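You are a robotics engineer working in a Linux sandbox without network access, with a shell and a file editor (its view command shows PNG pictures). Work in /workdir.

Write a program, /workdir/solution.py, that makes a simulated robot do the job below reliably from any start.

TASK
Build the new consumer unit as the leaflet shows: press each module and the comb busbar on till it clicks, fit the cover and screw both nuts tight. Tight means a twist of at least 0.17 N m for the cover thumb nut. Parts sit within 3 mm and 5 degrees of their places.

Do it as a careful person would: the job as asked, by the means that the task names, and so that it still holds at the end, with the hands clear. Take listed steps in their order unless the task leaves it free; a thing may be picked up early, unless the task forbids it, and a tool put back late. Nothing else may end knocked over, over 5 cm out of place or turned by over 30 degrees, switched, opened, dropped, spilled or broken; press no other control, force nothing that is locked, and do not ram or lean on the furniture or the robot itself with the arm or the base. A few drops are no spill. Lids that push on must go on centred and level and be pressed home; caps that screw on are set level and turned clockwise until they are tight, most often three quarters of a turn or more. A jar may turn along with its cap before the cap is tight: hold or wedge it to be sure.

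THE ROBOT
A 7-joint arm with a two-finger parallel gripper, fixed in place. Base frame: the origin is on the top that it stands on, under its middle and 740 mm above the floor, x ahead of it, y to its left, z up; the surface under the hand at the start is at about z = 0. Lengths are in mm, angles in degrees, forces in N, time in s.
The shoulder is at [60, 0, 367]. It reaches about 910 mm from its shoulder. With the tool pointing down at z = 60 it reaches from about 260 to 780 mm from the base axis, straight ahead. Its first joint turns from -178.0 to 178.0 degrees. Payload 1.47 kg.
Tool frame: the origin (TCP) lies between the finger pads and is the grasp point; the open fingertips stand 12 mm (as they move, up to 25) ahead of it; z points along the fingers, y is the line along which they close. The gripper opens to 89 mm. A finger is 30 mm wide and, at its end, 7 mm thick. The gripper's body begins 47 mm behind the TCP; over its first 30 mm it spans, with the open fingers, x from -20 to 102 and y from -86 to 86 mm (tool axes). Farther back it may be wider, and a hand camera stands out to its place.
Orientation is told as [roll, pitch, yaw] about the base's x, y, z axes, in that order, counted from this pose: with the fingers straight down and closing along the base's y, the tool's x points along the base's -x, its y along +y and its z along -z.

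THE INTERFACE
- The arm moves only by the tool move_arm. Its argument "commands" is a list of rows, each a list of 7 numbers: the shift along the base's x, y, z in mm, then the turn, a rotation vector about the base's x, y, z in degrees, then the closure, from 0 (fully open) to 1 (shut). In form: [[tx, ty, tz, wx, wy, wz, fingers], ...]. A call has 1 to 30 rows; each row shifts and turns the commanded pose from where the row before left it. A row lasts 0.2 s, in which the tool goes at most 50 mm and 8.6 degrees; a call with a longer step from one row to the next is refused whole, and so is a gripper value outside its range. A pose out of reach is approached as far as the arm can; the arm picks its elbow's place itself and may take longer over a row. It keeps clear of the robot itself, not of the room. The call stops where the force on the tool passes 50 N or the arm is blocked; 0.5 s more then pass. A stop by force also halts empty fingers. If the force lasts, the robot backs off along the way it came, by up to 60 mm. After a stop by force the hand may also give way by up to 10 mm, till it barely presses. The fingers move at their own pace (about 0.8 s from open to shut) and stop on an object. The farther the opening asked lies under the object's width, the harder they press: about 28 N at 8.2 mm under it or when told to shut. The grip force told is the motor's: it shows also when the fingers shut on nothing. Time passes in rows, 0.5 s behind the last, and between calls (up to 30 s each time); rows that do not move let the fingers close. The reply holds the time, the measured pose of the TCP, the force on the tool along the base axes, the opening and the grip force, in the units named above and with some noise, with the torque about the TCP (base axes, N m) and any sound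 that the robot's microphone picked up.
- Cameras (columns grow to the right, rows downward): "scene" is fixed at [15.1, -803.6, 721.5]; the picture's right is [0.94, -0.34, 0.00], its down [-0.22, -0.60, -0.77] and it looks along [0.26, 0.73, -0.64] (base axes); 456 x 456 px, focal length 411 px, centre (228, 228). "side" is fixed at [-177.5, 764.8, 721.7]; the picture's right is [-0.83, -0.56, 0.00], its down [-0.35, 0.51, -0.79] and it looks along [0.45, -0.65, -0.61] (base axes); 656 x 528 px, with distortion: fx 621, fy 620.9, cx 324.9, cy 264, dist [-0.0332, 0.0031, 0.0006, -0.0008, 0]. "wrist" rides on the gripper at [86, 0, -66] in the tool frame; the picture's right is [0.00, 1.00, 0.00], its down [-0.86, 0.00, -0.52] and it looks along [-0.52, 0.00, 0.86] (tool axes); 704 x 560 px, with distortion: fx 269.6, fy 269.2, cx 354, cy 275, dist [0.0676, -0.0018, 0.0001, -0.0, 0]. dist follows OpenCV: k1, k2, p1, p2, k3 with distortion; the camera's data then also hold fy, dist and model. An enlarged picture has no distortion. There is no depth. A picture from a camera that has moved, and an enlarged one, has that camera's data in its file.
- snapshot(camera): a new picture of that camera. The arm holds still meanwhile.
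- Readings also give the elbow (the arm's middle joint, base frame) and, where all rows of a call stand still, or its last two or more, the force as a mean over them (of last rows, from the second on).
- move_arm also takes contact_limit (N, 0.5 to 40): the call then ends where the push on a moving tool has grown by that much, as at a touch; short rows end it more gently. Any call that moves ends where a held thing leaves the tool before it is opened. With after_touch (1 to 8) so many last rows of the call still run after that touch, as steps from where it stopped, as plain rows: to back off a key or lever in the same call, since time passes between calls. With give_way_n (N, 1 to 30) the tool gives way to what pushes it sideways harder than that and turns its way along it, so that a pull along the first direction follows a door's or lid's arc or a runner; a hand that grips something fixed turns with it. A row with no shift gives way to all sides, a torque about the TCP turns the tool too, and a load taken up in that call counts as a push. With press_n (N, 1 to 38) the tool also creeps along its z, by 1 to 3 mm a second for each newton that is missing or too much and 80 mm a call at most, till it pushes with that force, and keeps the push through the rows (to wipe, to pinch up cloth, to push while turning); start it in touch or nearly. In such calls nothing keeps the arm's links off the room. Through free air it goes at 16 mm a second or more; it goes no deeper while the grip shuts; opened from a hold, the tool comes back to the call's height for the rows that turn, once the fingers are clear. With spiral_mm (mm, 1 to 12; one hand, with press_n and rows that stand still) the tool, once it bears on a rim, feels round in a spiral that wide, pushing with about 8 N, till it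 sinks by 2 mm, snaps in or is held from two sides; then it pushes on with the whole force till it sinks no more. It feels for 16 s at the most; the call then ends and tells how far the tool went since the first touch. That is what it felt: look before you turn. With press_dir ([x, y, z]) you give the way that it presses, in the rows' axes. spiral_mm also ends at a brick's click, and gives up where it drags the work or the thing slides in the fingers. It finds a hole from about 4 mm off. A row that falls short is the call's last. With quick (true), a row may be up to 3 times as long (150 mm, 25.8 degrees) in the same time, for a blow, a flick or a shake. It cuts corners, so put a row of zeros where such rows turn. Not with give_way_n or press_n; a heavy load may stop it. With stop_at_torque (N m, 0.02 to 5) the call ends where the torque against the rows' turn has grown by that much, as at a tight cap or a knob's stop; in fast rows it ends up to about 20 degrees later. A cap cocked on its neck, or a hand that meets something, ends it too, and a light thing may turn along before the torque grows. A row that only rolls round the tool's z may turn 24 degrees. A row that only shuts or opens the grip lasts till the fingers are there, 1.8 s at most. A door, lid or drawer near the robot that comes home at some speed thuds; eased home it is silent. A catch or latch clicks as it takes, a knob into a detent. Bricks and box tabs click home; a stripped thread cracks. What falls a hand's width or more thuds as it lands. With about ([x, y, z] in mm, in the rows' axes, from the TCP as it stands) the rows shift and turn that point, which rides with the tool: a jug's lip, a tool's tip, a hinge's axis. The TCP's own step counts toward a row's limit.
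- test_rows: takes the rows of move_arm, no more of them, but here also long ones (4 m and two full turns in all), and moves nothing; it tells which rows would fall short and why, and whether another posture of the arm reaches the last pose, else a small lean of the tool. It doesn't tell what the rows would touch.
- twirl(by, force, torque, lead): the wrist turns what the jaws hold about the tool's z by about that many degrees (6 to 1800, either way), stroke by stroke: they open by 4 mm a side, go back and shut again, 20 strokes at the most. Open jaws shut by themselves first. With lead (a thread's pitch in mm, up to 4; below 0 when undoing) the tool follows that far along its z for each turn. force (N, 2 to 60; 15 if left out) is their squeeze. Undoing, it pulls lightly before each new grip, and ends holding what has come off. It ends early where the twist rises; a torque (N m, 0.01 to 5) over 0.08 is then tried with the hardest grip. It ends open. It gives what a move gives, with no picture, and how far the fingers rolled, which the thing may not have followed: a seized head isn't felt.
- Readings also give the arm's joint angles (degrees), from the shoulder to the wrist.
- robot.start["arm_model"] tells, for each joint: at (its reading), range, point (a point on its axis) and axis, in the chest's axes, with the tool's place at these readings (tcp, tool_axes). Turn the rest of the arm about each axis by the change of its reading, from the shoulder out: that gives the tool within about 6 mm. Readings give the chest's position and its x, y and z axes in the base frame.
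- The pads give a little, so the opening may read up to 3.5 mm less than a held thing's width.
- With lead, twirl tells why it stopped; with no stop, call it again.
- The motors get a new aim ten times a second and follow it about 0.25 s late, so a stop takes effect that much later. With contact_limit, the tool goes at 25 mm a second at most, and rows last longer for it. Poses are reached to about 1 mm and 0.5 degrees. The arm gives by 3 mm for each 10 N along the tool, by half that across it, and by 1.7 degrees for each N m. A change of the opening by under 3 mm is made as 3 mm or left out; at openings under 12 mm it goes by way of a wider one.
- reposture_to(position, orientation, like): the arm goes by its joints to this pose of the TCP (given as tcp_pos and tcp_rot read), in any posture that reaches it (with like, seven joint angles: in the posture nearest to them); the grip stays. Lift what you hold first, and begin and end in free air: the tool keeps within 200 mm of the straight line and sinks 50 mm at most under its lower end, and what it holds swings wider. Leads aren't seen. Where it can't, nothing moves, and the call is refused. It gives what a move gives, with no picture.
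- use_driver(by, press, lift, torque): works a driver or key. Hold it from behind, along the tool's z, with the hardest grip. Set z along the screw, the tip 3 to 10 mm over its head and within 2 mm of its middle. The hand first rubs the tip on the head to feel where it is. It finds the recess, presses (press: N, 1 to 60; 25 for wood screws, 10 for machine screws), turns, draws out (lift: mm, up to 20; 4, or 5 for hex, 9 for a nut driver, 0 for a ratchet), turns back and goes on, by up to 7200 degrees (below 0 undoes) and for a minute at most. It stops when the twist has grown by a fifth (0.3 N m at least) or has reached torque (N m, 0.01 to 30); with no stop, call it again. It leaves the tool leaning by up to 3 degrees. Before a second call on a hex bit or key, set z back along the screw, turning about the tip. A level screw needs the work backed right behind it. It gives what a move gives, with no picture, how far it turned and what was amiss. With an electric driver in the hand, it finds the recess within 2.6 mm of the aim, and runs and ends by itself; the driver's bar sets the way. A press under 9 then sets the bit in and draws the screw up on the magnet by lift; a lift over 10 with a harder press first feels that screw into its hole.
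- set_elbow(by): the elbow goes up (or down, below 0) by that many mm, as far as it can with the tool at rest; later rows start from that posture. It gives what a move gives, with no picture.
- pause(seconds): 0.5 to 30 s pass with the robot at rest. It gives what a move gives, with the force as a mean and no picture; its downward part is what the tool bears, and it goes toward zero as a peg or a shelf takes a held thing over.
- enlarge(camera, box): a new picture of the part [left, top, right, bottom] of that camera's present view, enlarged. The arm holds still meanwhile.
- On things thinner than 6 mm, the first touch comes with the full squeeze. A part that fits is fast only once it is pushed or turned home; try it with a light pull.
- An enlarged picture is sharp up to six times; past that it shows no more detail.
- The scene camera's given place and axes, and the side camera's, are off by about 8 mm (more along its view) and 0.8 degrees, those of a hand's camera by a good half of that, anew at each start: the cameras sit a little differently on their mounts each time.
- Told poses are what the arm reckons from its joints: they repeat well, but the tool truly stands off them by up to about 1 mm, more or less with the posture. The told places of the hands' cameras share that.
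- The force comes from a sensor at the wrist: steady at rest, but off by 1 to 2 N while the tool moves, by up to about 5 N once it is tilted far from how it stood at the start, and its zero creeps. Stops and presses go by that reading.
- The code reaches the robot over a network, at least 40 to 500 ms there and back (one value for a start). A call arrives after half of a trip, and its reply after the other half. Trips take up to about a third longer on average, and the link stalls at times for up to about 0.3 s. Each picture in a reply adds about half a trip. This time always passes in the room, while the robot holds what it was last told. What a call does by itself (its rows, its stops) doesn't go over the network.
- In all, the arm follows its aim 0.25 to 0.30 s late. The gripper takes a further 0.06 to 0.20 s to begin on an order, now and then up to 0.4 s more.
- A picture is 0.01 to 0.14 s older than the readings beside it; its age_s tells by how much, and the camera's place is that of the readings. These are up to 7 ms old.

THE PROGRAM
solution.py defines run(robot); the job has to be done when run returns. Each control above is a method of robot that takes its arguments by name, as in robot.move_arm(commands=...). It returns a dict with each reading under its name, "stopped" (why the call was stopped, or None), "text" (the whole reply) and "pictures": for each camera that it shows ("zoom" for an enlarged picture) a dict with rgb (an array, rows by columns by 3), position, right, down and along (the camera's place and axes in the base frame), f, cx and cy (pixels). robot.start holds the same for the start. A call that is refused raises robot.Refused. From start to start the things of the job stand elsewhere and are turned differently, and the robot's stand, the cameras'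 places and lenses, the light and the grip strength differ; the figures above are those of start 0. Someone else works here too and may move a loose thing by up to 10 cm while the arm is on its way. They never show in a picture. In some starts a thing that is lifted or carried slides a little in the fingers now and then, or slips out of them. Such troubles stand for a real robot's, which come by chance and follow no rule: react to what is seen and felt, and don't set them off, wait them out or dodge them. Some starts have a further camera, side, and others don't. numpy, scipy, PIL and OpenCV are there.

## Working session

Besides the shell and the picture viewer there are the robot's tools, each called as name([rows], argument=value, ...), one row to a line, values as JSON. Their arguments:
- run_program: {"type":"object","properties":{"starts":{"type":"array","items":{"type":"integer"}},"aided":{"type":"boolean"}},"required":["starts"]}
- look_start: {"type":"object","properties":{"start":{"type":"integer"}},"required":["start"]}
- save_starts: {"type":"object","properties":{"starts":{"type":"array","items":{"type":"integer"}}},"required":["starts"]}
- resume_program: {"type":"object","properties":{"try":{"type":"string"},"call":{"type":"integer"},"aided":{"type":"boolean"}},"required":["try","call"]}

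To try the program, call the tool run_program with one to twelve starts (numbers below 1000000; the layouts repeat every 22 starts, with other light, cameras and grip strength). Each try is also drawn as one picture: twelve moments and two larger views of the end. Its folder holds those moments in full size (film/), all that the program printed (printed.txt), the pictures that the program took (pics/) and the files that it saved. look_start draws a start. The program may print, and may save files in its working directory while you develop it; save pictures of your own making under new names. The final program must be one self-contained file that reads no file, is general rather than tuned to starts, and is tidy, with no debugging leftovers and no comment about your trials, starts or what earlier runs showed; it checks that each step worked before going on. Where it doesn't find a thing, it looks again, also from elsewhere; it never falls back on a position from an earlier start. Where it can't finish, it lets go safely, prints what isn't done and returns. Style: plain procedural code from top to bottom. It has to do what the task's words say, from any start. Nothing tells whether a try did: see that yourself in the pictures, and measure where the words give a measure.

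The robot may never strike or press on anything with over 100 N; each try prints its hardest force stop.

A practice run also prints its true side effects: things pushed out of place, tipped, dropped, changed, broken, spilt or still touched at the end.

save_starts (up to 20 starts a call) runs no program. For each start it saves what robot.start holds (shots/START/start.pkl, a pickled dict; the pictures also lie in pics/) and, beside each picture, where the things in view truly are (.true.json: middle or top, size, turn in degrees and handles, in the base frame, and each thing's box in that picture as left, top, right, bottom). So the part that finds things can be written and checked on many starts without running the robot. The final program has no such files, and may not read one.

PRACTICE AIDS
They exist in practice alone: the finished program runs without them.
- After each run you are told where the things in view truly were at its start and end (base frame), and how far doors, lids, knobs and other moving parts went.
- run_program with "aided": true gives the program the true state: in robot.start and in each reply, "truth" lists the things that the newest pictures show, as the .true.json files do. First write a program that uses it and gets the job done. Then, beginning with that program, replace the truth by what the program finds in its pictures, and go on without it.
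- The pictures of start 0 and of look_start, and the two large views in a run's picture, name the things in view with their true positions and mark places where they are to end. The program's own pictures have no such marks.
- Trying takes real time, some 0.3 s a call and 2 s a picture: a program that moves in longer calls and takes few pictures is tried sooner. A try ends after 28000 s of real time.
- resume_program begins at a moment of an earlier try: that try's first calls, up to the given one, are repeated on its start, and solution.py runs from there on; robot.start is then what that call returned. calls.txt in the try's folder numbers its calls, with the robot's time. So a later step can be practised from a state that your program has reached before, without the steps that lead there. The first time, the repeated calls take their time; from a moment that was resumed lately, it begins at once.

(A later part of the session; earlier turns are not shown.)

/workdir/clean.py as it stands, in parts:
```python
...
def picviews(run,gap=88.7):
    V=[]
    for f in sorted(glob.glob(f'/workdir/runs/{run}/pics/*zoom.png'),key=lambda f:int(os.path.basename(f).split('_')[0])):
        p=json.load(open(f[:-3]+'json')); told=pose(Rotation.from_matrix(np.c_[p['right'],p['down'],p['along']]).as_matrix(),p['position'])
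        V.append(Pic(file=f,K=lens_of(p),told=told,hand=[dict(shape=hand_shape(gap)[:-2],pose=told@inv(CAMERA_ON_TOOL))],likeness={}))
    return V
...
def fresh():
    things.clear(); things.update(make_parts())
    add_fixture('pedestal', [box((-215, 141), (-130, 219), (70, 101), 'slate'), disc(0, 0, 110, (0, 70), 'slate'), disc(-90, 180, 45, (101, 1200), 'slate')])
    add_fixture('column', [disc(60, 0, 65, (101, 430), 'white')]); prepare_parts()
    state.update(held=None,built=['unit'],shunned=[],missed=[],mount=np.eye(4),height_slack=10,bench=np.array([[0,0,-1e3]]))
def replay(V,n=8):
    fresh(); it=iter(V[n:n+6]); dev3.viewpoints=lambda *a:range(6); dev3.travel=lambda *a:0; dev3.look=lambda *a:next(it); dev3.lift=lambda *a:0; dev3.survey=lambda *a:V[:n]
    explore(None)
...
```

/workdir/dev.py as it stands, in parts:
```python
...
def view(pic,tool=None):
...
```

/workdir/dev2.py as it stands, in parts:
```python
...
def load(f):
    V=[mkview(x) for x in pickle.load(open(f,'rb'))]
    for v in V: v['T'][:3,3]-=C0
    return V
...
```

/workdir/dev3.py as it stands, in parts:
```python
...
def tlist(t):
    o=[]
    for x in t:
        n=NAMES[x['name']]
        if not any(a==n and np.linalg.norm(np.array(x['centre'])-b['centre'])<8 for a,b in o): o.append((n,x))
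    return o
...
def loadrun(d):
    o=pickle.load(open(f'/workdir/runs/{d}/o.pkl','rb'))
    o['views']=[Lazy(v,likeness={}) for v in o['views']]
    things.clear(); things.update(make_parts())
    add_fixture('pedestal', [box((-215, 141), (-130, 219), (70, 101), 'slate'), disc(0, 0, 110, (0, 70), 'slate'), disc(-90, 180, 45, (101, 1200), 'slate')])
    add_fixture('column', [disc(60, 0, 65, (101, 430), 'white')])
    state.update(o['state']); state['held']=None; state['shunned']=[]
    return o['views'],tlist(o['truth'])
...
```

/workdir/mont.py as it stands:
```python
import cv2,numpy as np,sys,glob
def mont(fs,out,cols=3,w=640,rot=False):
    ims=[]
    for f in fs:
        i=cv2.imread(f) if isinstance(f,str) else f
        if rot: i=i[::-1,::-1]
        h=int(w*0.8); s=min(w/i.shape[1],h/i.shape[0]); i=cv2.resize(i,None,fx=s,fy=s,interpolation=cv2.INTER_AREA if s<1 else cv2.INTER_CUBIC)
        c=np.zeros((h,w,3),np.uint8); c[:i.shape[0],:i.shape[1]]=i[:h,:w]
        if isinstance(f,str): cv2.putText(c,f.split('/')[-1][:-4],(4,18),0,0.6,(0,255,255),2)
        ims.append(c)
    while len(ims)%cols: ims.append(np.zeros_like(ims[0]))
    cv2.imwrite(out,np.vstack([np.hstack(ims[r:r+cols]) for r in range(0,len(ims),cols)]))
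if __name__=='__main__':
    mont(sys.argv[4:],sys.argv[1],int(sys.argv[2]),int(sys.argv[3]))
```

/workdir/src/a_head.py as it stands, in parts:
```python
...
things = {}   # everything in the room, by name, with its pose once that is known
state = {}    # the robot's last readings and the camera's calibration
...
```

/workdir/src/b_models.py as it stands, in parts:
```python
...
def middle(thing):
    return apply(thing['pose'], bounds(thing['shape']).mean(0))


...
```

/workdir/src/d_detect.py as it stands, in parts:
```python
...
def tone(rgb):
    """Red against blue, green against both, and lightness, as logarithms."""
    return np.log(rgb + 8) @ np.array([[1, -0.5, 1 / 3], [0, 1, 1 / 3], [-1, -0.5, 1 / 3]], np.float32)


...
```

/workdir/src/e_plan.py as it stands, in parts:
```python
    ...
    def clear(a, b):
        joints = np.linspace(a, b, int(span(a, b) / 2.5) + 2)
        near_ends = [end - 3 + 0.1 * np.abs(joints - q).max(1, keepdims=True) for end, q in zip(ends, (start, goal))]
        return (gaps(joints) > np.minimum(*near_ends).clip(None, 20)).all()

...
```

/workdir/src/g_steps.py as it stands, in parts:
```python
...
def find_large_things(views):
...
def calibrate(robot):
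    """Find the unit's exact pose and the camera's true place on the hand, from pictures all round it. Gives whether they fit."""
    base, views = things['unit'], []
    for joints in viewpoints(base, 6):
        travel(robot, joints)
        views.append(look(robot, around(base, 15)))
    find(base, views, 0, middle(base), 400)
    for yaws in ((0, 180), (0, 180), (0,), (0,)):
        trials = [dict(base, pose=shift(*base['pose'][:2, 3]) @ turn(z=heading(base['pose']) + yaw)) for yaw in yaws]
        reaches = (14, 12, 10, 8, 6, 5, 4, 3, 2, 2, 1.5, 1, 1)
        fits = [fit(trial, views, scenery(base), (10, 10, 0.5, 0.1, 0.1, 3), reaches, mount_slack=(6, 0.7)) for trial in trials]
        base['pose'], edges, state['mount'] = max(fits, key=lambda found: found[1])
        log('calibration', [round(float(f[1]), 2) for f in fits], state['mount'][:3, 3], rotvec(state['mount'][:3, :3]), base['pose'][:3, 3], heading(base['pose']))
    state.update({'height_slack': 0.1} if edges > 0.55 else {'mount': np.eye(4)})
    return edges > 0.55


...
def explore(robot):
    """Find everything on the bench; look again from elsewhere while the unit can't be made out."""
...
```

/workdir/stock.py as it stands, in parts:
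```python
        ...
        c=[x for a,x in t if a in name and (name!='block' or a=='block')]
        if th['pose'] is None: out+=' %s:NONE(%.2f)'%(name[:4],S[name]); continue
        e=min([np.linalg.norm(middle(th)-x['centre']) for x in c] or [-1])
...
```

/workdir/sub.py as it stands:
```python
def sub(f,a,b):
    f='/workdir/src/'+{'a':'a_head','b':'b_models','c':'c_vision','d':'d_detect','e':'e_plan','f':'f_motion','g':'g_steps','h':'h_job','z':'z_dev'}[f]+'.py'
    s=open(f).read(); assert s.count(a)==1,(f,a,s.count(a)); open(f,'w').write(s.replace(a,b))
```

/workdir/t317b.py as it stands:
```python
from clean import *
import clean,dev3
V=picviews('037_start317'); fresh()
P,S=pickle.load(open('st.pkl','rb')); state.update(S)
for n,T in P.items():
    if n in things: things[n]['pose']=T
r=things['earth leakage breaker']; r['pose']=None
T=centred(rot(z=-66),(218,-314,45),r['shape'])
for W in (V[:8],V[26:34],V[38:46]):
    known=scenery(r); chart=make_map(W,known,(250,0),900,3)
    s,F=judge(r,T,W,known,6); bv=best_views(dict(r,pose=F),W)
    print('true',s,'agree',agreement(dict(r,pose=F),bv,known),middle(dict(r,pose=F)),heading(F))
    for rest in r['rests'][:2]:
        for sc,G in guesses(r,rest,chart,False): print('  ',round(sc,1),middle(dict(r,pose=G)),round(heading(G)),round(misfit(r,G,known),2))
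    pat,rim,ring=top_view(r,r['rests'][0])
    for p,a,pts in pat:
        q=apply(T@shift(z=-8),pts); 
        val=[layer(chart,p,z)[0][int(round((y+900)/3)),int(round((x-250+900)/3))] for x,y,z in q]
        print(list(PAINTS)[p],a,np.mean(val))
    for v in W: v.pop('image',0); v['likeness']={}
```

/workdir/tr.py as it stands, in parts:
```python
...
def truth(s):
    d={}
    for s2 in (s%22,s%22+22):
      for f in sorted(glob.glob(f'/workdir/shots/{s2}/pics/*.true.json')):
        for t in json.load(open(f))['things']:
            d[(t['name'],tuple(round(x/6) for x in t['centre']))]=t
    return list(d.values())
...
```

```bash
cd /workdir && cat sub.py tr.py && python - <<'E'
from sub import sub
sub('d','''Shade may darken a paint more than light brightens it."""''','''Shade makes a paint darker, and a little bluer."""''')
sub('d','''        off = (tone(view['image'] * np.float32(200 / state['white'])) - np.float32(wanted)) / np.float32(spread)
''','''        off = tone(view['image'] * np.float32(200 / state['white'])) - np.float32(wanted)
        off[..., 0] -= off[..., 0].clip(0 if wooden else -0.11, 0)
        off /= np.float32(spread)
''')
E
python t317b.py
```

```text
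def sub(f,a,b):
    f='/workdir/src/'+{'a':'a_head','b':'b_models','c':'c_vision','d':'d_detect','e':'e_plan','f':'f_motion','g':'g_steps','h':'h_job','z':'z_dev'}[f]+'.py'
    s=open(f).read(); assert s.count(a)==1,(f,a,s.count(a)); open(f,'w').write(s.replace(a,b))
import json,glob,pickle
def truth(s):
    d={}
    for s2 in (s%22,s%22+22):
      for f in sorted(glob.glob(f'/workdir/shots/{s2}/pics/*.true.json')):
        for t in json.load(open(f))['things']:
            d[(t['name'],tuple(round(x/6) for x in t['centre']))]=t
    return list(d.values())
if __name__=='__main__':
  for s in range(22):
    T=truth(s)
    o=[]
    for nm,sh in (('red iso','iso'),('earth','rcd'),('grey','blk'),('comb','bus'),('consumer unit cover','cov'),('cover thumb','nut'),('grooved','grv'),('consumer unit leaflet','lf'),('slotted','st')):
        for t in T:
            if t['name'].startswith(nm): o.append(f"{sh}({t['centre'][0]:.0f},{t['centre'][1]:.0f},{t['centre'][2]:.0f} y{t['yaw']:.0f}"+(f" t{t['tilt']}" if t['tilt'] else '')+')')
    print(s,' '.join(o))
true 0.7330280411161734 agree 0.6744729402459595 [ 218.04 -313.73   44.97] -66.07591915203994
   12.4 [ 213.91 -312.05   45.05] -60 0.0
   9.4 [ 226.09 -311.96   45.05] 112 0.0
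   7.5 [   3.9  -708.     45.05] -90 0.0
   7.3 [  -8.01 -707.9    45.05] -173 0.0
   7.1 [  10.1  -708.     45.05] 90 0.0
   8.0 [  -8.  -708.    17.8] -45 2.22
   6.9 [   4.  -714.    17.8] -150 2.04
   6.8 [   4.  -714.    17.8] 90 -0.0
   5.8 [ 196.  -306.    17.8] -173 2.4
   5.5 [  40.  -714.    17.8] -142 2.51
white 1896.75 0.51012135
black 540.0 0.6025174
true 0.7407800197143295 agree 0.6894415274196355 [ 218.08 -313.82   44.97] -66.12203098755046
   8.6 [ 213.91 -312.05   45.05] -60 0.0
   7.7 [   9.9  -720.     45.05] -90 0.58
   6.4 [  16.1  -713.99   45.05] 98 0.0
   6.2 [ 226.09 -311.96   45.05] 112 0.0
   5.8 [ -80.05 -713.91   45.05] -150 0.0
   9.6 [   4.  -720.    17.8] 135 -0.0
   9.4 [  10.  -720.    17.8] -128 4.0
   8.9 [  58.  -720.    17.8] -173 1.15
   8.2 [ -26.  -720.    17.8] -128 4.0
   6.9 [ -32.  -720.    17.8] 150 -0.0
white 1896.75 0.4694652
black 540.0 0.4594835
true 0.7347095153018528 agree 0.6944550994220476 [ 218.55 -314.     45.  ] -66.18799707546823
   12.9 [ 219.91 -312.04   45.05] -68 0.0
   11.4 [ 226.09 -311.96   45.05] 112 0.0
   7.4 [  27.99 -701.9    45.05] -173 0.0
   6.9 [  22.03 -702.1    45.05] 15 0.0
   6.4 [ -50.1  -666.     45.05] -90 0.0
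   7.5 [  40.  -720.    17.8] 82 -0.0
   7.5 [  40.  -714.    17.8] -150 2.04
   7.0 [ -44.  -720.    17.8] 7 0.01
   6.4 [ 220.  -330.    17.8] 120 0.76
   6.2 [ -50.  -708.    17.8] -60 2.9
white 1896.75 0.57562697
black 540.0 0.5862638
```

```bash
cd /workdir && cat > reg.py <<'E'
# reg.py k n out [patterns]: redo explore() offline on recorded runs (one for each start) and compare with the layout's truth
from clean import *
import dev3,tr
S={}
def lg(*a):
    if a[0]=='find': S[a[1]['name']]=a[3]
    if a[0]=='calibration': S['cal']='%.2f z%.1f y%.2f'%(max(a[1]),a[4][2],a[5])
dev3.log=lg
runs={}
for d in sorted(os.listdir('runs')):
    if int(d[:3])>=22 and (os.path.exists(f'runs/{d}/o.pkl') or int(d[:3])>=32) and d[:3] not in('026','027','030','031','033'): runs.setdefault(int(d.split('start')[1]),d)
todo=[runs[s] for s in sorted(runs,reverse=True) if len(sys.argv)<5 or str(s) in sys.argv[4:]][int(sys.argv[1])::int(sys.argv[2])]
out=open(sys.argv[3],'a')
for d in todo:
  try:
    t0=time.time(); s=int(d.split('start')[1]); t=tlist(tr.truth(s)); S.clear()
    if os.path.exists(f'runs/{d}/o.pkl'):
        V,_=loadrun(d); n=next(i for i,v in enumerate(V) if v['poses']['unit'] is not None)
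    else: V=picviews(d); n=8
    replay(V,n); o=''
    for name,th in things.items():
        if 'rests' not in th or name=='unit': continue
        c=[x for a,x in t if a in name and (name!='block' or a=='block')]
        if th['pose'] is None: o+=' %s:NONE(%.2f)'%(name[:4],S.get(name,-1)); continue
        e=min([np.linalg.norm(middle(th)-x['centre']) for x in c] or [-1])
        o+=' %s%.0f'%(name[:3] if name[:2]=='bl' else name[:2],100*S.get(name,0))+('!%d'%e if e>6 and name!='leaflet' else '')
    print(s,S['cal'],o,'b',*(-state['bench'][:,2]).round().astype(int),file=out,flush=True)
    for v in V: v.clear()
  except Exception as e: print(d,'ERR',repr(e)[:100],file=out,flush=True)
E
rm -f reg1.txt; export OMP_NUM_THREADS=1 OPENBLAS_NUM_THREADS=1; (nohup python reg.py 0 2 reg1.txt > reg_a.log 2>&1 &) ; (nohup python reg.py 1 2 reg1.txt > reg_b.log 2>&1 &); sleep 560; cat reg1.txt reg_a.log reg_b.log; free -m
```

```text
322 0.77 z0.6 y-90.06  le85 co77 is75 ea76 pu64 blu63 or68 ye58 gr64 bla63 blo0 bu73 le77 ri60 b 153 651 766 709
323 0.80 z0.4 y-89.67  le82 co77 is70 ea76 pu67 blu60 or68 ye63 gr63 bla48 blo71 bu83 le69 ri64 b 842 750 103 555
321 0.77 z0.7 y-90.20  le85 co75 is74 ea75 pu62 blu62 or64 ye51 gr67 bla47 blo71 bu87 le76 ri74 b 106 392 946 752
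320 0.79 z0.4 y-89.89  le76 co76 is64 ea74 pu61 blu60 or70 ye61 gr59 bla66 blo0 bu75 le85 ri74 b 539 761 105 906
037_start318 ERR StopIteration()
319 0.77 z0.5 y-90.11  le83 co79 is66 ea55 pu63 blu64 or63 ye60 gr66 bla63 blo74 bu79 le63 ri60 b 392 752 100 946
316 0.77 z0.6 y-134.99  le84 co79 is64 ea73 pu68 blu58 or76 ye63 gr67 bla55 blo0 bu75 le75 ri69 b 760 761 104 703
317 0.78 z0.4 y-89.81  le72 co77 is63 ea73 pu60 blu59 or71 ye61 gr64 bla55 blo72 bu81 le71 ri38 b 106 740 712 770
314 0.80 z0.6 y-90.00  le76 co75 is57 ea70 pu64 blu60 or64 ye52 gr66 bla68 blo68 bu73 le70 ri63 b 99 503 902 761
               total        used        free      shared  buff/cache   available
Mem:            3984         936        2812          13         500        3048
Swap:              0           0           0
```

```bash
cd /workdir && cat runs/037_start321/printed.txt; echo ---; cat runs/037_start323/printed.txt; echo ---; cat runs/037_start318/printed.txt; head -30 runs/037_start318/calls.txt | cut -c1-200; wc -l runs/037_start32[13]/calls.txt; cat src/f_motion.py
```

```text
isolator: it slipped out of the fingers
isolator: it slipped out of the fingers
purple breaker: it has moved in the fingers
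orange breaker: it slipped out of the fingers
orange breaker: it slipped out of the fingers
orange breaker: it has moved in the fingers
busbar: it has moved in the fingers
The consumer unit is built.
---
busbar: the fingers didn't get down to it
The consumer unit is built.
---
earth leakage breaker: it slipped out of the fingers
earth leakage breaker: it has moved in the fingers
orange breaker: it has moved in the fingers
cover: it has moved in the fingers
The consumer unit is built.
1 8.1 s move_arm
2 11.6 s reposture_to
3 15.1 s reposture_to
4 15.5 s enlarge
5 17.9 s reposture_to
6 18.3 s enlarge
7 20.9 s reposture_to
8 21.3 s enlarge
9 23.4 s reposture_to
10 23.8 s enlarge
11 26.9 s reposture_to
12 27.4 s enlarge
13 29.4 s reposture_to
14 29.8 s enlarge
15 32.7 s reposture_to
16 33.1 s enlarge
17 35.5 s reposture_to
18 35.9 s enlarge
19 58.4 s reposture_to
20 61.4 s reposture_to
21 61.8 s enlarge
22 65.7 s reposture_to
23 66.1 s enlarge
24 68.8 s reposture_to
25 69.2 s enlarge
26 72.7 s reposture_to
27 73.1 s enlarge
28 77.4 s reposture_to
29 77.8 s enlarge
30 80.5 s reposture_to
  853 runs/037_start321/calls.txt
  701 runs/037_start323/calls.txt
 1554 total
# ---------------------------------------------------------------- moving and looking

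def note(reply):
    """Keep a reply's readings; a held part rides with the tool."""
    state['tool'] = pose(Rotation.from_euler('xyz', reply['tcp_rot'], degrees=True).as_matrix(), reply['tcp_pos']) @ DOWN
    state['joints'], state['gap'] = np.array(reply['joint angles']), reply['finger_gap']
    state['heard'] += ' '.join(line for line in reply['text'].splitlines() if line.startswith('heard'))
    if state['held']:
        state['held']['pose'] = state['tool'] @ state['held']['in_hand']
    return reply


def glide(robot, T, speed=150, rest=0, **options):
    """Move the tool straight to the pose T."""
    offset, twist = T[:3, 3] - state['tool'][:3, 3], rotvec(T[:3, :3] @ state['tool'][:3, :3].T)
    count = min(30 - rest, 1 + int(max(np.linalg.norm(offset) / (0.2 * speed), np.linalg.norm(twist) / 6)))
    rows = [[*offset / count, *twist / count, state['closure']]] * count + [[0] * 6 + [state['closure']]] * rest
    return note(robot.move_arm(commands=np.array(rows).tolist(), **options))


def settle(robot, T, tolerance=0.45):
    """Close in on the pose T. The joints move in small jerks, so a small error is only half corrected at a time."""
    for _ in range(4):
        distance, angle = apart(T, state['tool'])
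        if distance < tolerance and angle < tolerance:
            break
        share, now = (1 if max(distance, angle) > 1.5 else 0.5), state['tool']
        step = pose(rot(*share * rotvec(T[:3, :3] @ now[:3, :3].T)) @ now[:3, :3], now[:3, 3] + share * (T - now)[:3, 3])
        glide(robot, step, 60, rest=1)


def set_gap(robot, gap):
    state['closure'] = float(np.clip(1 - gap / 88.7, 0, 1))
    return note(robot.move_arm(commands=[[0] * 6 + [state['closure']]] * 3))


def check_hold():
    """Raise if the part that should be in the hand has left it."""
    if state['held'] and state['gap'] < state['held']['width'] - 5:
        state['held'] = None
        raise RuntimeError('it slipped out of the fingers')


def lift(robot, height):
    """Raise the hand, and what it holds, straight up to a height."""
    low = lowest(hand_shape(state['gap']), state['tool'])
    if state['held']:
        low = min(low, lowest(state['held']['solid'], state['held']['pose']))
    glide(robot, shift(z=max(0, height - low)) @ state['tool'], 80, rest=2)


def swing(robot, joints):
    """Go to a posture by the joints, in pieces short enough to keep to the straight way between the postures."""
    ahead = list(np.linspace(state['joints'], joints, 2 + int(span(state['joints'], joints) / 70)))
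    while len(ahead) > 1:
        T = arm(ahead[1][None])[0][0]
        angles = Rotation.from_matrix((T @ DOWN)[:3, :3]).as_euler('xyz', degrees=True)
        try:
            reply = note(robot.reposture_to(position=T[:3, 3].tolist(), orientation=angles.tolist(), like=ahead[1].tolist()))
        except robot.Refused:
            if span(*ahead[:2]) > 6:
                ahead.insert(1, np.mean(ahead[:2], 0))
                continue
            reply = glide(robot, T)
        check_hold()
        if apart(T, state['tool'])[0] > 15:
            raise RuntimeError(f"the arm stopped on its way ({reply['stopped']})")
        ahead.pop(0)


def travel(robot, joints):
    for posture in route(state['joints'], joints, state['gap'], state['held']):
        swing(robot, posture)


def look(robot, points=None):
    """An enlarged picture from the hand camera that holds the given points, or the middle of its view."""
    size, frame = np.array([704, 560]), np.array([[140, 40], [630, 432]])
    if points is not None:
        uv = project(state['lens'], state['tool'] @ CAMERA_ON_TOOL @ state['mount'], points).clip(0, size)
        half = size / 2 * np.clip(((np.ptp(uv, axis=0) + 16) / size).max(), 0.18, 1)
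        frame = ((uv.min(0) + uv.max(0)) / 2).clip(half, size - half) + [-half, half]
    picture = robot.enlarge(camera='wrist', box=frame.round().astype(int).ravel().tolist())['pictures']['zoom']
    axes = Rotation.from_matrix(np.c_[picture['right'], picture['down'], picture['along']]).as_matrix()
    told = pose(axes, picture['position'] - state['camera_offset'])
    hand = {'shape': hand_shape(state['gap'])[:-2], 'pose': told @ inv(CAMERA_ON_TOOL)}
    return {'image': cv2.GaussianBlur(picture['rgb'].astype(np.float32), (0, 0), 0.8), 'K': lens_of(picture),
            'told': told, 'hand': [hand], 'likeness': {}}


def lens_of(picture):
    fx, fy = picture['f'], picture.get('fy', picture['f'])
    return np.array([[fx, 0, picture['cx'] - 0.5], [0, fy, picture['cy'] - 0.5], [0, 0, 1]])


def around(thing, margin):
    """The corners of a thing's box, widened on the level by a margin."""
    points = apply(thing['pose'], corners(bounds(thing['shape']).reshape(1, 6)))
    return (points[:, None] + margin * np.array([[1, 0, 0], [-1, 0, 0], [0, 1, 0], [0, -1, 0]])).reshape(-1, 3)


def survey(robot, radius):
    """Pictures of the whole bench, from a ring high above it."""
    cameras = np.array([shift(x=JOINT_POINTS[0, 0]) @ turn(z=bearing) @ shift(radius, 0, 500) @ turn(x=180)
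                        for bearing in range(-120, 91, 30)])
    stops, costs = postures(cameras @ inv(CAMERA_ON_TOOL))
    views = []
    for joints in stops[np.isfinite(costs)][::-1 if state['tool'][1, 3] > 0 else 1]:
        travel(robot, joints)
        views.append(look(robot))
    return views
```

```bash
cd /workdir && cat src/e_plan.py
```

```text
# ---------------------------------------------------------------- the arm and its paths

JOINT_POINTS = np.array([[60, 0, 367], [60, 0, 367], [60, 0, 660], [112.5, 0, 660],
                         [35, 0, 1002.5], [35, 0, 1002.5], [-41, 0, 1099.5]])
JOINT_LIMITS = np.array([[-171, -112, -171, 1, -173, -91, -169], [171, 114, 171, 179.5, 173, 174, 169]])
# The wrist as usual, flipped either way, and flipped with the elbow aside, which reaches nearest to the robot.
SEEDS = np.array([[0, 5, 0, 115, 0, 60, 0], [0, 5, 0, 115, 140, -60, 0], [0, 5, 0, 115, -140, -60, 0],
                  [-60, 17, 65, 150, 145, -35, 0], [60, 17, -65, 150, -145, -35, 0]])
TOOL_AT_ZERO = pose(rot(z=180), (-41, 0, 1249.3))
CAMERA_ON_TOOL = pose(rot(z=90) @ rot(x=-31.13), (86.41, 0, -66.13))
DOWN = turn(y=180)
TRAVEL_HEIGHT = 120


def arm(joints):
    """Tool poses, joint points and joint axes for rows of joint angles."""
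    T, points, axes = np.tile(np.eye(4), (len(joints), 1, 1)), [], []
    for i, point in enumerate(JOINT_POINTS):
        axis = np.eye(3)[2 - i % 2]
        points.append(T[:, :3, :3] @ point + T[:, :3, 3])
        axes.append(T[:, :3, :3] @ axis)
        T[:, :3, :3] = T[:, :3, :3] @ Rotation.from_rotvec(joints[:, i, None] * axis, degrees=True).as_matrix()
        T[:, :3, 3] = points[-1] - T[:, :3, :3] @ point
    return T @ TOOL_AT_ZERO, np.stack(points, 1), np.stack(axes, 1)


def solve(tools, seeds):
    """Joint angles for the tool poses, and what each posture costs; inf if it fails. The elbow leans aside as in the seeds."""
    joints, ease = np.array(seeds, float), np.ones((len(seeds), 7))
    lean = np.sin(np.radians(joints[:, 1:3])).prod(1)
    ease[:, 2] = 0.05 + 4 * np.abs(lean)
    for _ in range(35):
        T, points, axes = arm(joints)
        sin, cos = np.sin(np.radians(joints[:, 1:3])), np.cos(np.radians(joints[:, 1:3]))
        twist = Rotation.from_matrix(tools[:, :3, :3] @ T[:, :3, :3].transpose(0, 2, 1)).as_rotvec()
        error = np.c_[tools[:, :3, 3] - T[:, :3, 3], 200 * twist, 100 * (lean - sin.prod(1))]
        leaning = np.pad(100 * cos * sin[:, ::-1], ((0, 0), (1, 4)))[..., None]
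        J = np.concatenate([np.cross(axes, T[:, None, :3, 3] - points), 200 * axes, leaning], 2) * ease[..., None]
        step = np.degrees(J @ np.linalg.solve(J.transpose(0, 2, 1) @ J + 50 * np.eye(7), error[..., None]))[..., 0] * ease
        joints += step * np.minimum(1, 25 / np.abs(step).max(1, keepdims=True).clip(1e-9))
        joints[:, :6], joints[:, 6] = joints[:, :6].clip(*JOINT_LIMITS[:, :6]), (joints[:, 6] + 180) % 360 - 180
    off_column = np.linalg.norm(points[:, 4, :2] - JOINT_POINTS[0, :2], axis=1) - 150
    margin = np.c_[np.minimum(joints - JOINT_LIMITS[0], JOINT_LIMITS[1] - joints), off_column / 2].clip(-1)
    cost = (joints[:, 4] / 110) ** 2 + np.exp(-margin / 8).sum(1) + np.exp(-np.abs(joints[:, 5]) / 10) + 4 * np.abs(lean)
    return joints, np.where((np.linalg.norm(error[:, :6], axis=1) < 0.5) & (margin.min(1) >= 0), cost, np.inf)


def postures(tools):
    """The best elbow-up posture for each tool pose, and its cost. Postures that have led to trouble cost more."""
    wrist = tools[:, :3, 3] - 240 * tools[:, :3, 2] - JOINT_POINTS[0]
    facing = np.degrees(np.arctan2(wrist[:, 1], wrist[:, 0]))[:, None] * np.eye(7)[0]
    joints, cost = solve(np.tile(tools, (len(SEEDS), 1, 1)), (facing + SEEDS[:, None]).reshape(-1, 7))
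    cost += sum(0.8 * np.exp(-(span(joints, tried['posture']) / 20) ** 2) for tried in state['shunned'])
    best = cost.reshape(len(SEEDS), -1).argmin(0) * len(tools) + np.arange(len(tools))
    return joints[best], cost[best]


def lowest(shape, poses):
    return (poses[..., 2, :3] @ corners(shape).T).min(-1) + poses[..., 2, 3]


def link_gaps(joints):
    """How far the forearm and the wrist's housings keep off everything, the robot's shoulder too, in these postures."""
    _, points, axes = arm(joints)
    centres = [points[:, 3] + share * (points[:, 4] - points[:, 3]) for share in (0, 0.35, 0.7)]
    centres += [points[:, 5] + side * axes[:, 5] for side in (-30, 30)] + [points[:, 6] - back * axes[:, 6] for back in (50, 100)]
    gaps = clearance(box(45, 45, 45)[None], [shift(*point) for point in np.vstack(centres)], obstacles(things['column']))
    housings = [points[:, 5] + a * axes[:, 5] - points[:, 1] - b * axes[:, 1] for a in (-60, 60) for b in (-60, 60)]
    heights, off_shoulder = np.array(centres)[:, :, 2] - 45, np.linalg.norm(housings, axis=2) - 135
    return np.vstack([gaps.reshape(len(centres), -1), heights, off_shoulder]).min(0)


def span(a, b):
    """How far apart two postures are; the joints near the hand count for less."""
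    return np.abs((b - a) * (1, 1, 1, 1, 0.6, 0.6, 0.3)).max(-1)


def ease(path, part, clear):
    """Cut a laden way into short, and so slow, legs, and bend it to keep the part low and well inside the bench's edges."""
    def strain(stops):
        joints = np.vstack([np.linspace(a, b, 5) for a, b in zip(stops, stops[1:])])
        poses = arm(joints)[0] @ part['in_hand']
        load = lowest(part['solid'], poses).clip(TRAVEL_HEIGHT + 10) / 100 + 8 * np.exp(-bench_margin(poses[:, :3, 3]) / 120)
        return (load[1:] + load[:-1]) @ np.linalg.norm(np.diff(np.c_[poses[:, :3, 3], 2 * joints], axis=0), axis=1) ** 1.3

    path = np.vstack([path[0]] + [np.linspace(a, b, 2 + int(span(a, b) / 25))[1:] for a, b in zip(path, path[1:])])
    random = np.random.default_rng(0)
    for k in list(range(1, len(path) - 1)) * 120:
        trial = path[k - 1:k + 2].copy()
        trial[1] += random.random() ** 2 * (trial.mean(0) - trial[1] + random.normal(0, (5, 5, 0, 8, 8, 8, 8)))
        trial[1] = trial[1].clip(*JOINT_LIMITS)
        if strain(trial) < strain(path[k - 1:k + 2]) and clear(*trial[:2]) and clear(*trial[1:]):
            path[k] = trial[1]
    return path


def route(start, goal, gap, part=None):
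    """Postures that lead from one posture to another, above the bench's things and around the tall ones."""
    bodies = [(hand_shape(gap), np.eye(4))] + ([(part['solid'], part['in_hand'])] if part else [])

    def gaps(joints):
        tools = arm(joints)[0]
        heights = np.min([lowest(shape, tools @ T) for shape, T in bodies], 0) - TRAVEL_HEIGHT + 35
        rooms = np.min([clearance(shape, tools @ T, obstacles(part)) for shape, T in bodies], 0)
        return np.c_[heights, rooms, link_gaps(joints) + 8]

    def clear(a, b):
        joints = np.linspace(a, b, int(span(a, b) / 2.5) + 2)
        near_ends = [end - 3 + 0.1 * np.abs(joints - q).max(1, keepdims=True) for end, q in zip(ends, (start, goal))]
        return (gaps(joints) > np.minimum(*near_ends).clip(None, 20)).all()

    ends, random = gaps(np.array([start, goal])), np.random.default_rng()
    trees, path = [[[start]], [[goal]]], [start, goal] if clear(start, goal) else None
    for n in range(800):
        if path:
            break
        stray = min(2, 0.3 + n / 80) * random.normal((0, -5, 0, 0, 0, 0, 0), (15, 15, 0, 18, 20, 20, 30))
        aim = (start + random.random(7) * (goal - start) + stray).clip(*JOINT_LIMITS)
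        branch = min(trees[n % 2], key=lambda way: span(way[-1], aim))
        tip = branch[-1] + (aim - branch[-1]) * min(1, 30 / span(branch[-1], aim))
        if clear(branch[-1], tip):
            trees[n % 2].append(branch + [tip])
            rest = min(trees[1 - n % 2], key=lambda way: span(way[-1], tip))
            if clear(tip, rest[-1]):
                path = (branch + [tip] + rest[::-1])[::1 - 2 * (n % 2)]
    if path is None:
        raise RuntimeError('there is no clear way for the arm')
    stops = [path[0]]
    while len(path) > 1:
        path = path[next(k for k in range(len(path) - 1, 0, -1) if k == 1 or clear(path[0], path[k])):]
        stops.append(path[0])
    return (ease(stops, part, clear) if part else stops)[1:]


# ---------------------------------------------------------------- grips and carries

def make_grips(part, zones):
    """The ways to grip a part. A zone is the box between the pads, its turn, the axis along which they close, and their offsets.

    Each grip has the tool's pose in the part's frame, the width gripped, and a cost that falls with the area held.
    """
    found, depths = [], (-4, -1.5, 1, 3, 5, 7.5, 12, 17)
    for index, (zone, frame, axis, sideways) in enumerate(zones):
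        ends, across = zone[:6].reshape(2, 3), np.eye(3)[axis]
        width = np.ptp(ends[:, axis])
        patch = np.array(list(itertools.product(*[[0] if k == axis else np.linspace(-0.46, 0.46, 12) for k in range(3)])))
        patch = apply(frame, ends.mean(0) + patch * np.ptp(ends, axis=0))
        first = np.array([0, 0, -1.0] if axis < 2 else [1.0, 0, 0])
        base = frame @ pose(np.c_[np.cross(across, first), across, first], ends.mean(0))
        for flip, lean, depth, aside in itertools.product((0, 180), range(0, 360, 15), depths, sideways):
            T = base @ turn(z=flip) @ turn(y=lean) @ shift(aside, 0, depth - fingertip(width))
            on_pad = apply(inv(T), patch) - (0, 0, fingertip(width))
            held = (np.abs(on_pad[:, 0]) < 14) & (on_pad[:, 2] < -0.5) & (on_pad[:, 2] > -35)
            area = held.mean() * np.prod(np.ptp(ends, axis=0)) / width
            if area > 35:
                lever = np.linalg.norm(patch[held].mean(0) - bounds(part['shape']).mean(0))
                found.append((T, width, index, 150 / area + abs(on_pad[held, 0].mean()) / 25 + lever / 60))
    grips = dict(zip(('tool', 'width', 'zone', 'cost'), map(np.array, zip(*found))))
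    free = np.zeros(len(found), bool)
    for width in set(grips['width']):
        some = grips['width'] == width
        free[some] = clearance(hand_shape(width + 4), grips['tool'][some], [dict(part, pose=np.eye(4))], 3.0) > 1.6
    return chosen_grips(grips, free)


def chosen_grips(grips, chosen):
    return {key: values[chosen] for key, values in grips.items()}


def prepare(name, seats, stages, lean, seating_zones, other_zones):
    """Give a part its seats in the unit's frame, the stops on the way down to them, and its grips.

    It is seated with a grip on a seating zone, in which the tool leans by the given angle at most.
    """
    part, grips = things[name], make_grips(things[name], seating_zones + other_zones)
    part.update(seats=seats, stages=stages, lean=lean, grips=dict(grips, seating=grips['zone'] < len(seating_zones)))


def prepare_parts():
    for name, (x, ways, colour) in MODULES.items():
        half, offsets = 9 * ways - 0.2, (-8.5, 0, 8.5)
        nose, flanks = (box(half, 22.5, (47, 65.8)), turn(), 1, offsets), (box(half, 22.5, (25, 65.8)), turn(), 0, offsets)
        shoulders = [(box(half, (24 * s, 43 * s), (0, 45.9)), turn(), 2, offsets) for s in (-1, 1)]
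        prepare(name, [shift(x, 0, 29.1)], [(2, 14), (0.2, 8)] if colour else [(2, 26), (0, 8)], 8, [nose], [flanks] + shoulders)
    offsets = (-14, -10, -5, 0, 5, 10, 14)
    tab = (box(7.8, (-15.6, 3.9), (13, 22.3)), turn(), 0, offsets)
    others = [(box(7.8, (-24.4, 1.1), (7, 11)), turn(x=-28.7), 1, offsets),
              (box(7.8, (-15.6, 5.75), (8.3, 12.7)), turn(), 1, offsets),
              (box(7.8, (-15.6, -5.75), (8.3, 22.3)), turn(), 0, offsets),
              (box(7.8, 3, (0, 22.3)), turn(), 2, (0,))]
    prepare('busbar', [shift(18, -34.9, 66.7)], [(0, 30), (0, 12)], 20, [tab], others)
    prepare('cover', [shift(z=25.8)], [(0, 45), (0, 18)], 50, [(box(20, (38.1, 53.8), (67, 81.2)), turn(), 1, (0,))], [])
    for name, x in NUTS.items():
        centred = [(box(8, 12.5, (11, 20.2)), turn(z=yaw), 1, (0,)) for yaw in range(0, 180, 30)]
        aside = [(box(8, 12.5, (7.6, 20.2)), turn(z=yaw), 1, (-12, -7, 7, 12)) for yaw in range(0, 180, 30)]
        prepare(name, [shift(x, 0, 92.4) @ turn(z=yaw) for yaw in range(0, 360, 30)], [(0, 30), (0, 14)], 8, centred, aside)


def grip_costs(tools, widths, others):
    """What the tool poses cost for their lean, their tightness and being like earlier tries; inf where the hand doesn't fit."""
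    costs = np.where(tools[:, 2, 2] < -0.2, (np.degrees(np.arccos(np.clip(-tools[:, 2, 2], -1, 1))) / 50) ** 2, np.inf)
    for T in (tried['tool'] for tried in state['shunned']):
        turned = 2 - tools[:, :3, 2] @ T[:3, 2] - np.abs(tools[:, :3, 1] @ T[:3, 1])
        costs += 0.8 * np.exp(-(np.linalg.norm(tools[:, :3, 3] - T[:3, 3], axis=1) / 40) ** 2 - turned / 0.1)
    for width, slack in itertools.product(set(widths), (0, 8)):
        hand, some = hand_shape(width + slack), np.flatnonzero((widths == width) & np.isfinite(costs))
        height = lowest(hand, tools[some])
        costs[some] += np.where(height > 1.2, 0.5 / height.clip(1), np.inf)
        some = some[height > 1.2]
        room = clearance(hand, tools[some], others, 12.0)
        costs[some] += np.where(room > 1.2, 1.5 / room.clip(1), np.inf)
    return costs


def ways_out(T, joints, grip, width, part):
    """Paths from the tool pose T up to free air: a bare one for the open hand, with its gap, and a laden one."""
    resting, others = dict(part, pose=T @ inv(grip)), obstacles(part)
    outward = np.r_[T[:2, 3] - JOINT_POINTS[0, :2], 0]
    up, back = np.array([0, 0, 1.0]), -T[:3, 2]
    easy = up + 0.7 * unit(outward) * np.sign(450 - np.linalg.norm(outward))
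    bends = [(20 * up, up), (20 * up, back), (20 * up, easy), (5 * up, back)]
    bends += [(rot(z=yaw) @ (25, 0, 8), easy) for yaw in range(0, 360, 45)]
    rise = TRAVEL_HEIGHT - min(lowest(hand_shape(width), T), lowest(part['solid'], resting['pose']))
    ways, snug = {'posture': joints, 'tool': T}, min(1, clearance(hand_shape(width + 4), T, [resting], 3.0)[0] - 0.5)
    for corner, direction in bends:
        if direction[2] < 0.4 or (corner[:2].any() and 'bare' not in ways):
            continue
        hover = corner + direction / direction[2] * max(rise - corner[2], 25)
        tools = np.array([shift(*step) @ T for step in [*np.linspace(0, corner, 3), *np.linspace(corner, hover, 14)[1:]]])
        load = clearance(part['solid'], tools @ inv(grip), others, 3.0)
        laden = ('laden' not in ways and load.min() > min(1, load[0]) - 1.5
                 and clearance(hand_shape(width), tools, others, 3.0).min() > 1.2)
        gaps = [gap for gap in (width + 20, width + 13, width + 8) if 'bare' not in ways and gap < 88
                and clearance(hand_shape(gap), tools, others, 9.0).min() > (1.2 if gap < width + 9 else 4)
                and clearance(hand_shape(gap), tools, [resting], 3.0).min() > snug and lowest(hand_shape(gap), T) > 1]
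        if gaps or laden:
            path, cost = solve(tools, np.tile(joints, (len(tools), 1)))
            smooth = np.abs(np.diff(path, axis=0)).max() < 15 and np.ptp(path[:, 4]) < 60
            if np.isfinite(cost).all() and smooth and link_gaps(path).min() > 12:
                way = {'corner': shift(*corner), 'hover': shift(*hover), 'joints': path[-1]}
                ways.update({'bare': way, 'gap': gaps[0]} if gaps else {}, **{'laden': way} if laden else {})
        if 'bare' in ways and 'laden' in ways:
            return ways
    return None


def plan_carry(part, grips, targets):
    """Choose one of the grips and one of the target poses for a part, with the ways to take it and to set it down."""
    others, held = obstacles(part), state['held'] is part
    if not held and len(grips['tool']):
        grips = dict(grips, cost=grips['cost'] + grip_costs(part['pose'] @ grips['tool'], grips['width'], others))
        grips = chosen_grips(grips, np.isfinite(grips['cost']))
    if not len(grips['tool']) or not targets:
        return None
    starts, effort = (state['joints'][None], 0) if held else postures(part['pose'] @ grips['tool'])
    tools = (np.array([T for T, _ in targets])[:, None] @ grips['tool']).reshape(-1, 4, 4)
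    target_of, grip_of = np.divmod(np.arange(len(tools)), len(grips['tool']))
    rough = (np.array([cost for _, cost in targets])[:, None] + grips['cost'] + effort).ravel()
    rank = rough + np.where(tools[:, 2, 2] < -0.2, 2 + 2 * tools[:, 2, 2], np.inf)
    order, picks = np.argsort(rank)[:min(6000, np.isfinite(rank).sum())], {}
    for first in range(0, len(order), 300):
        batch = order[first:first + 300]
        total = rough[batch] + grip_costs(tools[batch], grips['width'][grip_of[batch]], others)
        batch, total = batch[np.isfinite(total)], total[np.isfinite(total)]
        if not len(batch):
            continue
        joints, effort = postures(tools[batch])
        total += effort + np.abs(joints - starts[grip_of[batch]]).max(1) / 400
        if part['name'] in NUTS:
            total += np.abs(joints[:, 6] - 80) / 60  # from here the wrist has room for its strokes
        for k in np.argsort(total)[:min(40, np.isfinite(total).sum())]:
            i = grip_of[batch[k]]
            grip, width = grips['tool'][i], grips['width'][i]
            if i not in picks:
                picks[i] = held or ways_out(part['pose'] @ grip, starts[i], grip, width, part)
            place = picks[i] and ways_out(tools[batch[k]], joints[k], grip, width, part)
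            if place:
                return {'grip': grip, 'width': width, 'seating': grips['seating'][i], 'pick': picks[i], 'place': place,
                        'target': targets[target_of[batch[k]]][0]}
    return None


def spot_costs(part, points):
    """What places on the bench cost for being cramped, awkward to reach, near its edge or near earlier tries."""
    radius, size = np.linalg.norm(points[:, :2] - JOINT_POINTS[0, :2], axis=1), size_of(part) / 2
    room = clearance(box(1, 1, (0, 150))[None], [shift(*point) for point in points], obstacles(part), 300.0) - size
    margin = bench_margin(points) - size
    costs = 50 / room.clip(15, 90) + (15 - room).clip(0) / 10 + 130 / margin.clip(20, 250) + np.abs(radius - 440) / 300
    for tried in state['shunned']:
        costs += 0.8 * np.exp(-(np.linalg.norm(points[:, :2] - tried['tool'][:2, 3], axis=1) / 70) ** 2)
    return costs, (room > 15) & (radius > 290) & (radius < 600) & (margin > 40)


def free_spots(part):
    """Places on the bench with room around them, within easy reach, and their costs; the best few."""
    points = np.stack(np.meshgrid(np.arange(-600, 700, 30), np.arange(-700, 700, 30), [0]), 3).reshape(-1, 3)
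    costs, free = spot_costs(part, points)
    costs = np.where(free, costs + np.linalg.norm(points - middle(part), axis=1) / 600, np.inf)
    spots = []
    while len(spots) < 4 and np.isfinite(costs).any():
        spots.append((points[costs.argmin()], costs.min()))
        costs[np.linalg.norm(points - spots[-1][0], axis=1) < 80] = np.inf
    return spots


def plan_aside(part, grips):
    """A carry that leaves a part on a free spot of the bench: upright if it can be, else with its top away from the robot.

    A part that sits askew in the hand may have to be let go just over the bench, or as it hangs.
    """
    spots = free_spots(part)
    rests = [T for T in sorted(part['rests'], key=lambda T: -round(T[2, 2], 1)) if lowest(part['shape'], T) < 1]
    if state['held']:
        hanging = DOWN @ part['in_hand']
        low = min(lowest(part['solid'], hanging), lowest(hand_shape(part['width']), DOWN) - 3)
        rests += [shift(z=4) @ T for T in rests] + [shift(z=-low) @ hanging]
    for rest in rests:
        targets = [(shift(*point) @ turn(z=yaw) @ rest, cost) for point, cost in spots for yaw in range(0, 360, 30)]
        plan = plan_carry(part, grips, [(T, cost - T[:2, 2] @ unit(T[:2, 3] - JOINT_POINTS[0, :2])) for T, cost in targets])
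        if plan:
            return dict(plan, kind='aside')
    return None


def plan_slide(part):
    """A way to draw a part that can't be gripped where it lies along the bench, with the fingertips on its top."""
    T, centre, touches = part['pose'], middle(part), []
    tops = np.vstack([points[:16] for paint, _, points in top_view(part, T)[0] if paint == part['paint']])
    for top, yaw, lean in itertools.product(tops, range(0, 360, 30), range(-60, 61, 20)):
        tool = shift(*top + (0, 0, 2.5)) @ turn(z=yaw) @ DOWN @ turn(y=lean) @ shift(15 * np.sign(lean), 0, -fingertip(8))
        touches.append((inv(T) @ tool, 0.0, False, 4 * np.linalg.norm((top - centre)[:2]) / size_of(part)))
    grips = dict(zip(('tool', 'width', 'seating', 'cost'), map(np.array, zip(*touches))))
    grips = chosen_grips(grips, clearance(hand_shape(20), grips['tool'], [dict(part, pose=np.eye(4))], 3.0) > 1.2)
    steps = np.array([rot(z=yaw) @ (50, 0, 0) for yaw in range(0, 360, 15)])
    paths = [shift(*share * step) @ T for step in steps for share in np.linspace(0, 1, 6)]
    gaps = clearance(part['solid'], paths, obstacles(part), 2.0)
    clear = (gaps.reshape(-1, 6).min(1) > gaps[0] - 1) & (bench_margin(centre + steps) > bench_margin(centre).clip(None, 60))
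    costs = 5 * spot_costs(part, (centre + steps) * (1, 1, 0))[0]
    plan = plan_carry(part, grips, [(shift(*step) @ T, cost) for step, cost in zip(steps[clear], costs[clear])])
    return plan and dict(plan, kind='slide')


def held_grip(part):
    return {'tool': inv(part['in_hand'])[None], 'width': np.array([part['width']]),
            'seating': np.array([part['seating']]), 'cost': np.zeros(1)}


def plan_step(part):
    """The carry that takes a part to its seat; failing that, one that leaves it better placed on the bench."""
    grips = held_grip(part) if state['held'] is part else part['grips']
    seating = grips['seating'] & (grips['tool'][:, 2, 2] < -np.cos(np.radians(part['lean'])))
    plan = plan_carry(part, chosen_grips(grips, seating), [(things['unit']['pose'] @ T, 0) for T in part['seats']])
    plan = dict(plan, kind='seat') if plan else plan_aside(part, grips)
    if plan is None and not state['held'] and lowest(part['solid'], part['pose']) < 4:
        plan = plan_slide(part)
    if plan is None:
        raise LookupError('there is no way to move it')
    return plan


def viewpoints(thing, count):
    """Postures that show a thing well from differing sides, in the order in which to visit them."""
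    centre, distance, tools = middle(thing), 220 + 0.3 * size_of(thing), []
    for yaw, slope, far in itertools.product(range(0, 360, 30), (0, 20, 40), (1, 1.3)):
        camera = turn(z=yaw) @ turn(x=180 - slope) @ shift(z=-distance * far)
        tools.append(shift(*centre) @ camera @ inv(CAMERA_ON_TOOL))
    tools, hand = np.array(tools), hand_shape(88)
    tools = tools[(lowest(hand, tools) > TRAVEL_HEIGHT) & (clearance(hand, tools, obstacles()) > 30)]
    joints, costs = postures(tools)
    eyes = (tools @ CAMERA_ON_TOOL)[:, :3, 3]
    marks = centre + 0.7 * (apply(thing['pose'], corners(bounds(thing['shape']).reshape(1, 6))) - centre)
    hidden = [np.mean(trace(scenery(thing), eye, unit(marks - eye))[0] < np.linalg.norm(marks - eye, axis=1) - 25)
              for eye in eyes]
    rays = unit(eyes - centre)
    costs += 4 * np.array(hidden) + np.linalg.norm(eyes - centre, axis=1) / distance + 2 * (1 - rays[:, 2])
    costs[(link_gaps(joints) < 20) | (joints[:, 3] > 170)] = np.inf
    chosen, last = [], state['joints']
    while len(chosen) < count and np.isfinite(costs).any():
        k = np.argmin(costs + np.abs(joints - last).max(1) / 300)
        chosen.append(joints[k])
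        last = joints[k]
        costs += 2 * np.exp(-(np.linalg.norm(rays - rays[k], axis=1) / 0.4) ** 2)
        costs += 0.7 * np.exp(-((joints[:, 6] - last[6]) / 50) ** 2)
    return chosen
```

```bash
cd /workdir && sed -n 30,75p runs/037_start318/calls.txt | awk '{printf "%s:%s:%s  ",$1,$2,substr($4,1,3)}'; echo; python - <<'E'
import json,glob,os
for f in sorted(glob.glob('/workdir/runs/037_start318/pics/*zoom.json'),key=lambda f:int(os.path.basename(f).split('_')[0]))[:32]:
    p=json.load(open(f)); print(os.path.basename(f)[:3],[round(x) for x in p['position']],round(p['f']),end=' | ')
E
cat reg1.txt | tail -n +10
```

```text
30:80.5:rep  31:80.9:enl  32:112.9:rep  33:113.3:enl  34:116.7:rep  35:117.1:enl  36:123.4:mov  37:125.3:rep  38:125.7:enl  39:127.4:mov  40:128.7:mov  41:130.0:mov  42:131.3:mov  43:135.9:mov  44:137.7:mov  45:139.0:mov  46:140.4:mov  47:141.7:mov  48:143.6:mov  49:145.1:mov  50:147.1:mov  51:149.9:rep  52:151.4:rep  53:152.9:rep  54:153.3:enl  55:154.9:mov  56:156.2:mov  57:157.6:mov  58:158.9:mov  59:162.8:mov  60:163.2:enl  61:164.8:mov  62:166.2:mov  63:167.3:mov  64:167.7:enl  65:169.3:mov  66:170.6:mov  67:171.9:mov  68:173.4:mov  69:175.6:mov  70:177.7:mov  71:179.8:mov  72:181.8:mov  73:184.4:mov  74:186.1:mov  75:188.6:mov  
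006 [-160, -381, 501] 401 | 008 [58, -440, 500] 401 | 011 [278, -380, 501] 401 | 013 [439, -220, 501] 401 | 016 [500, 1, 501] 401 | 018 [440, 221, 501] 401 | 021 [281, 382, 501] 401 | 023 [60, 441, 501] 401 | 027 [291, -153, 355] 392 | 030 [465, -52, 282] 461 | 032 [290, -354, 281] 449 | 035 [183, -153, 335] 397 | 037 [464, -254, 282] 460 | 040 [290, 108, 353] 584 | 043 [296, 256, 277] 643 | 045 [475, 262, 234] 691 | 049 [368, 264, 258] 945 | 069 [402, -34, 259] 587 | 076 [400, -37, 182] 523 | 080 [402, -37, 176] 507 | 095 [382, -23, 299] 978 | 098 [477, -175, 256] 825 | 101 [-112, -226, 265] 656 | 103 [-270, -226, 207] 631 | 107 [-216, -331, 197] 990 | 120 [-124, -460, 197] 728 | 133 [-167, -410, 251] 691 | 135 [-283, -296, 251] 618 | 139 [-336, -412, 143] 693 | 156 [-237, -337, 305] 664 | 168 [-324, -339, 269] 635 | 170 [-240, -255, 269] 583 | 036_start312 ERR StopIteration()
```

```bash
cd /workdir && cat > t318.py <<'E'
from clean import *
import dev3
V=picviews(sys.argv[1]); fresh()
find_large_things(V[:8]); print(state['white'],state['bench'][:,2])
it=iter(V[8:14]); dev3.viewpoints=lambda *a:range(6); dev3.travel=lambda *a:0; dev3.look=lambda *a:next(it)
print(calibrate(None))
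E
export OMP_NUM_THREADS=1 OPENBLAS_NUM_THREADS=1; python t318.py 037_start318; python t318.py 036_start312; python tr.py | sed -n '5p;11p' | cut -c1-400; tail -n +10 reg1.txt
```

```text
find unit [ 290.9 -153.8   42.7] yaw -135 up [ 0. -0.  1.] 0.47
find leaflet [ 475.9 -355.4  127.5] yaw -140 up [-0.   0.9  0.5] 0.73
find cover [603.5  36.8  34.5] yaw 103 up [ 0. -0.  1.] 0.7
[250.15 241.   228.15] [-602.72 -764.06 -104.08 -808.22]
find unit [ 269.9 -156.7   49.9] yaw -136 up [-0. -0.  1.] 0.29
calibration [0.23, 0.18] [-17.06 -10.38   3.96] [-1.73  2.57 -4.52] [ 276.69 -156.33   -1.19] -129.22
calibration [0.26, 0.21] [-15.76 -10.43   8.82] [-1.54  2.04 -3.67] [ 279.08 -155.34   -3.62] -130.35
calibration [0.26] [ 9.18 -4.97  5.77] [-0.41 -2.51  1.1 ] [ 280.19 -154.71   -2.52] -136.51
calibration [0.35] [23.18 -3.85  3.69] [-0.42 -5.09  4.46] [ 280.16 -153.63   -2.68] -140.72
False
find unit [309.6 -54.6  45.5] yaw -90 up [-0. -0.  1.] 0.5
find leaflet [604.6 -60.  128.1] yaw -88 up [-0.   0.9  0.5] 0.78
find cover [374.9 308.3  37.8] yaw -90 up [-0.  0.  1.] 0.69
[198.55 198.74 193.64] [-746.99 -759.33 -103.92 -654.4 ]
find unit [312.7 -60.1  55.1] yaw -90 up [-0.  0.  1.] 0.38
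calibration [0.45, 0.34] [ 4.47  1.04 -3.13] [ 0.12 -0.26 -0.2 ] [314.72 -58.08   1.43] -89.81
calibration [0.47, 0.35] [ 5.3   0.99 -3.66] [ 0.19 -0.31  0.06] [315.05 -57.15   1.59] -90.07
calibration [0.49] [ 5.73  0.9  -3.56] [ 0.2  -0.34  0.22] [315.15 -56.79   1.54] -90.24
calibration [0.46] [ 6.31  0.96 -3.5 ] [ 0.2  -0.38  0.27] [315.53 -56.81   1.58] -90.29
False
4 iso(197,276,46 y-76) rcd(478,-431,18 y63 t90) blk(210,223,41 y-76) bus(447,-282,8 y-67 t28) cov(369,310,41 y-90) nut(399,-485,11 y-73) nut(193,-485,11 y0) grv(370,-300,8 y-90) lf(622,-54,133 y-88) st(203,254,11 y-76)
10 iso(339,182,46 y-110) rcd(-113,-227,18 y28 t90) blk(320,131,41 y-110) bus(245,-386,8 y-133 t28) cov(596,38,41 y103) nut(-8,-175,11 y-40) nut(-66,-418,11 y-127) grv(155,-368,8 y-135) lf(485,-367,133 y-140) st(55,-308,11 y-137)
036_start312 ERR StopIteration()
315 0.77 z0.6 y-89.86  le84 co77 is77 ea72 pu66 blu60 or66 ye58 gr68 bla42 blo76 bu78 le81 ri65 b 854 758 100 550
310 0.78 z0.5 y-89.96  le81 co81 is66 ea76 pu68 blu70 or71 ye63 gr66 bla75 blo68 bu80 le76 ri74 b 752 758 100 646
```

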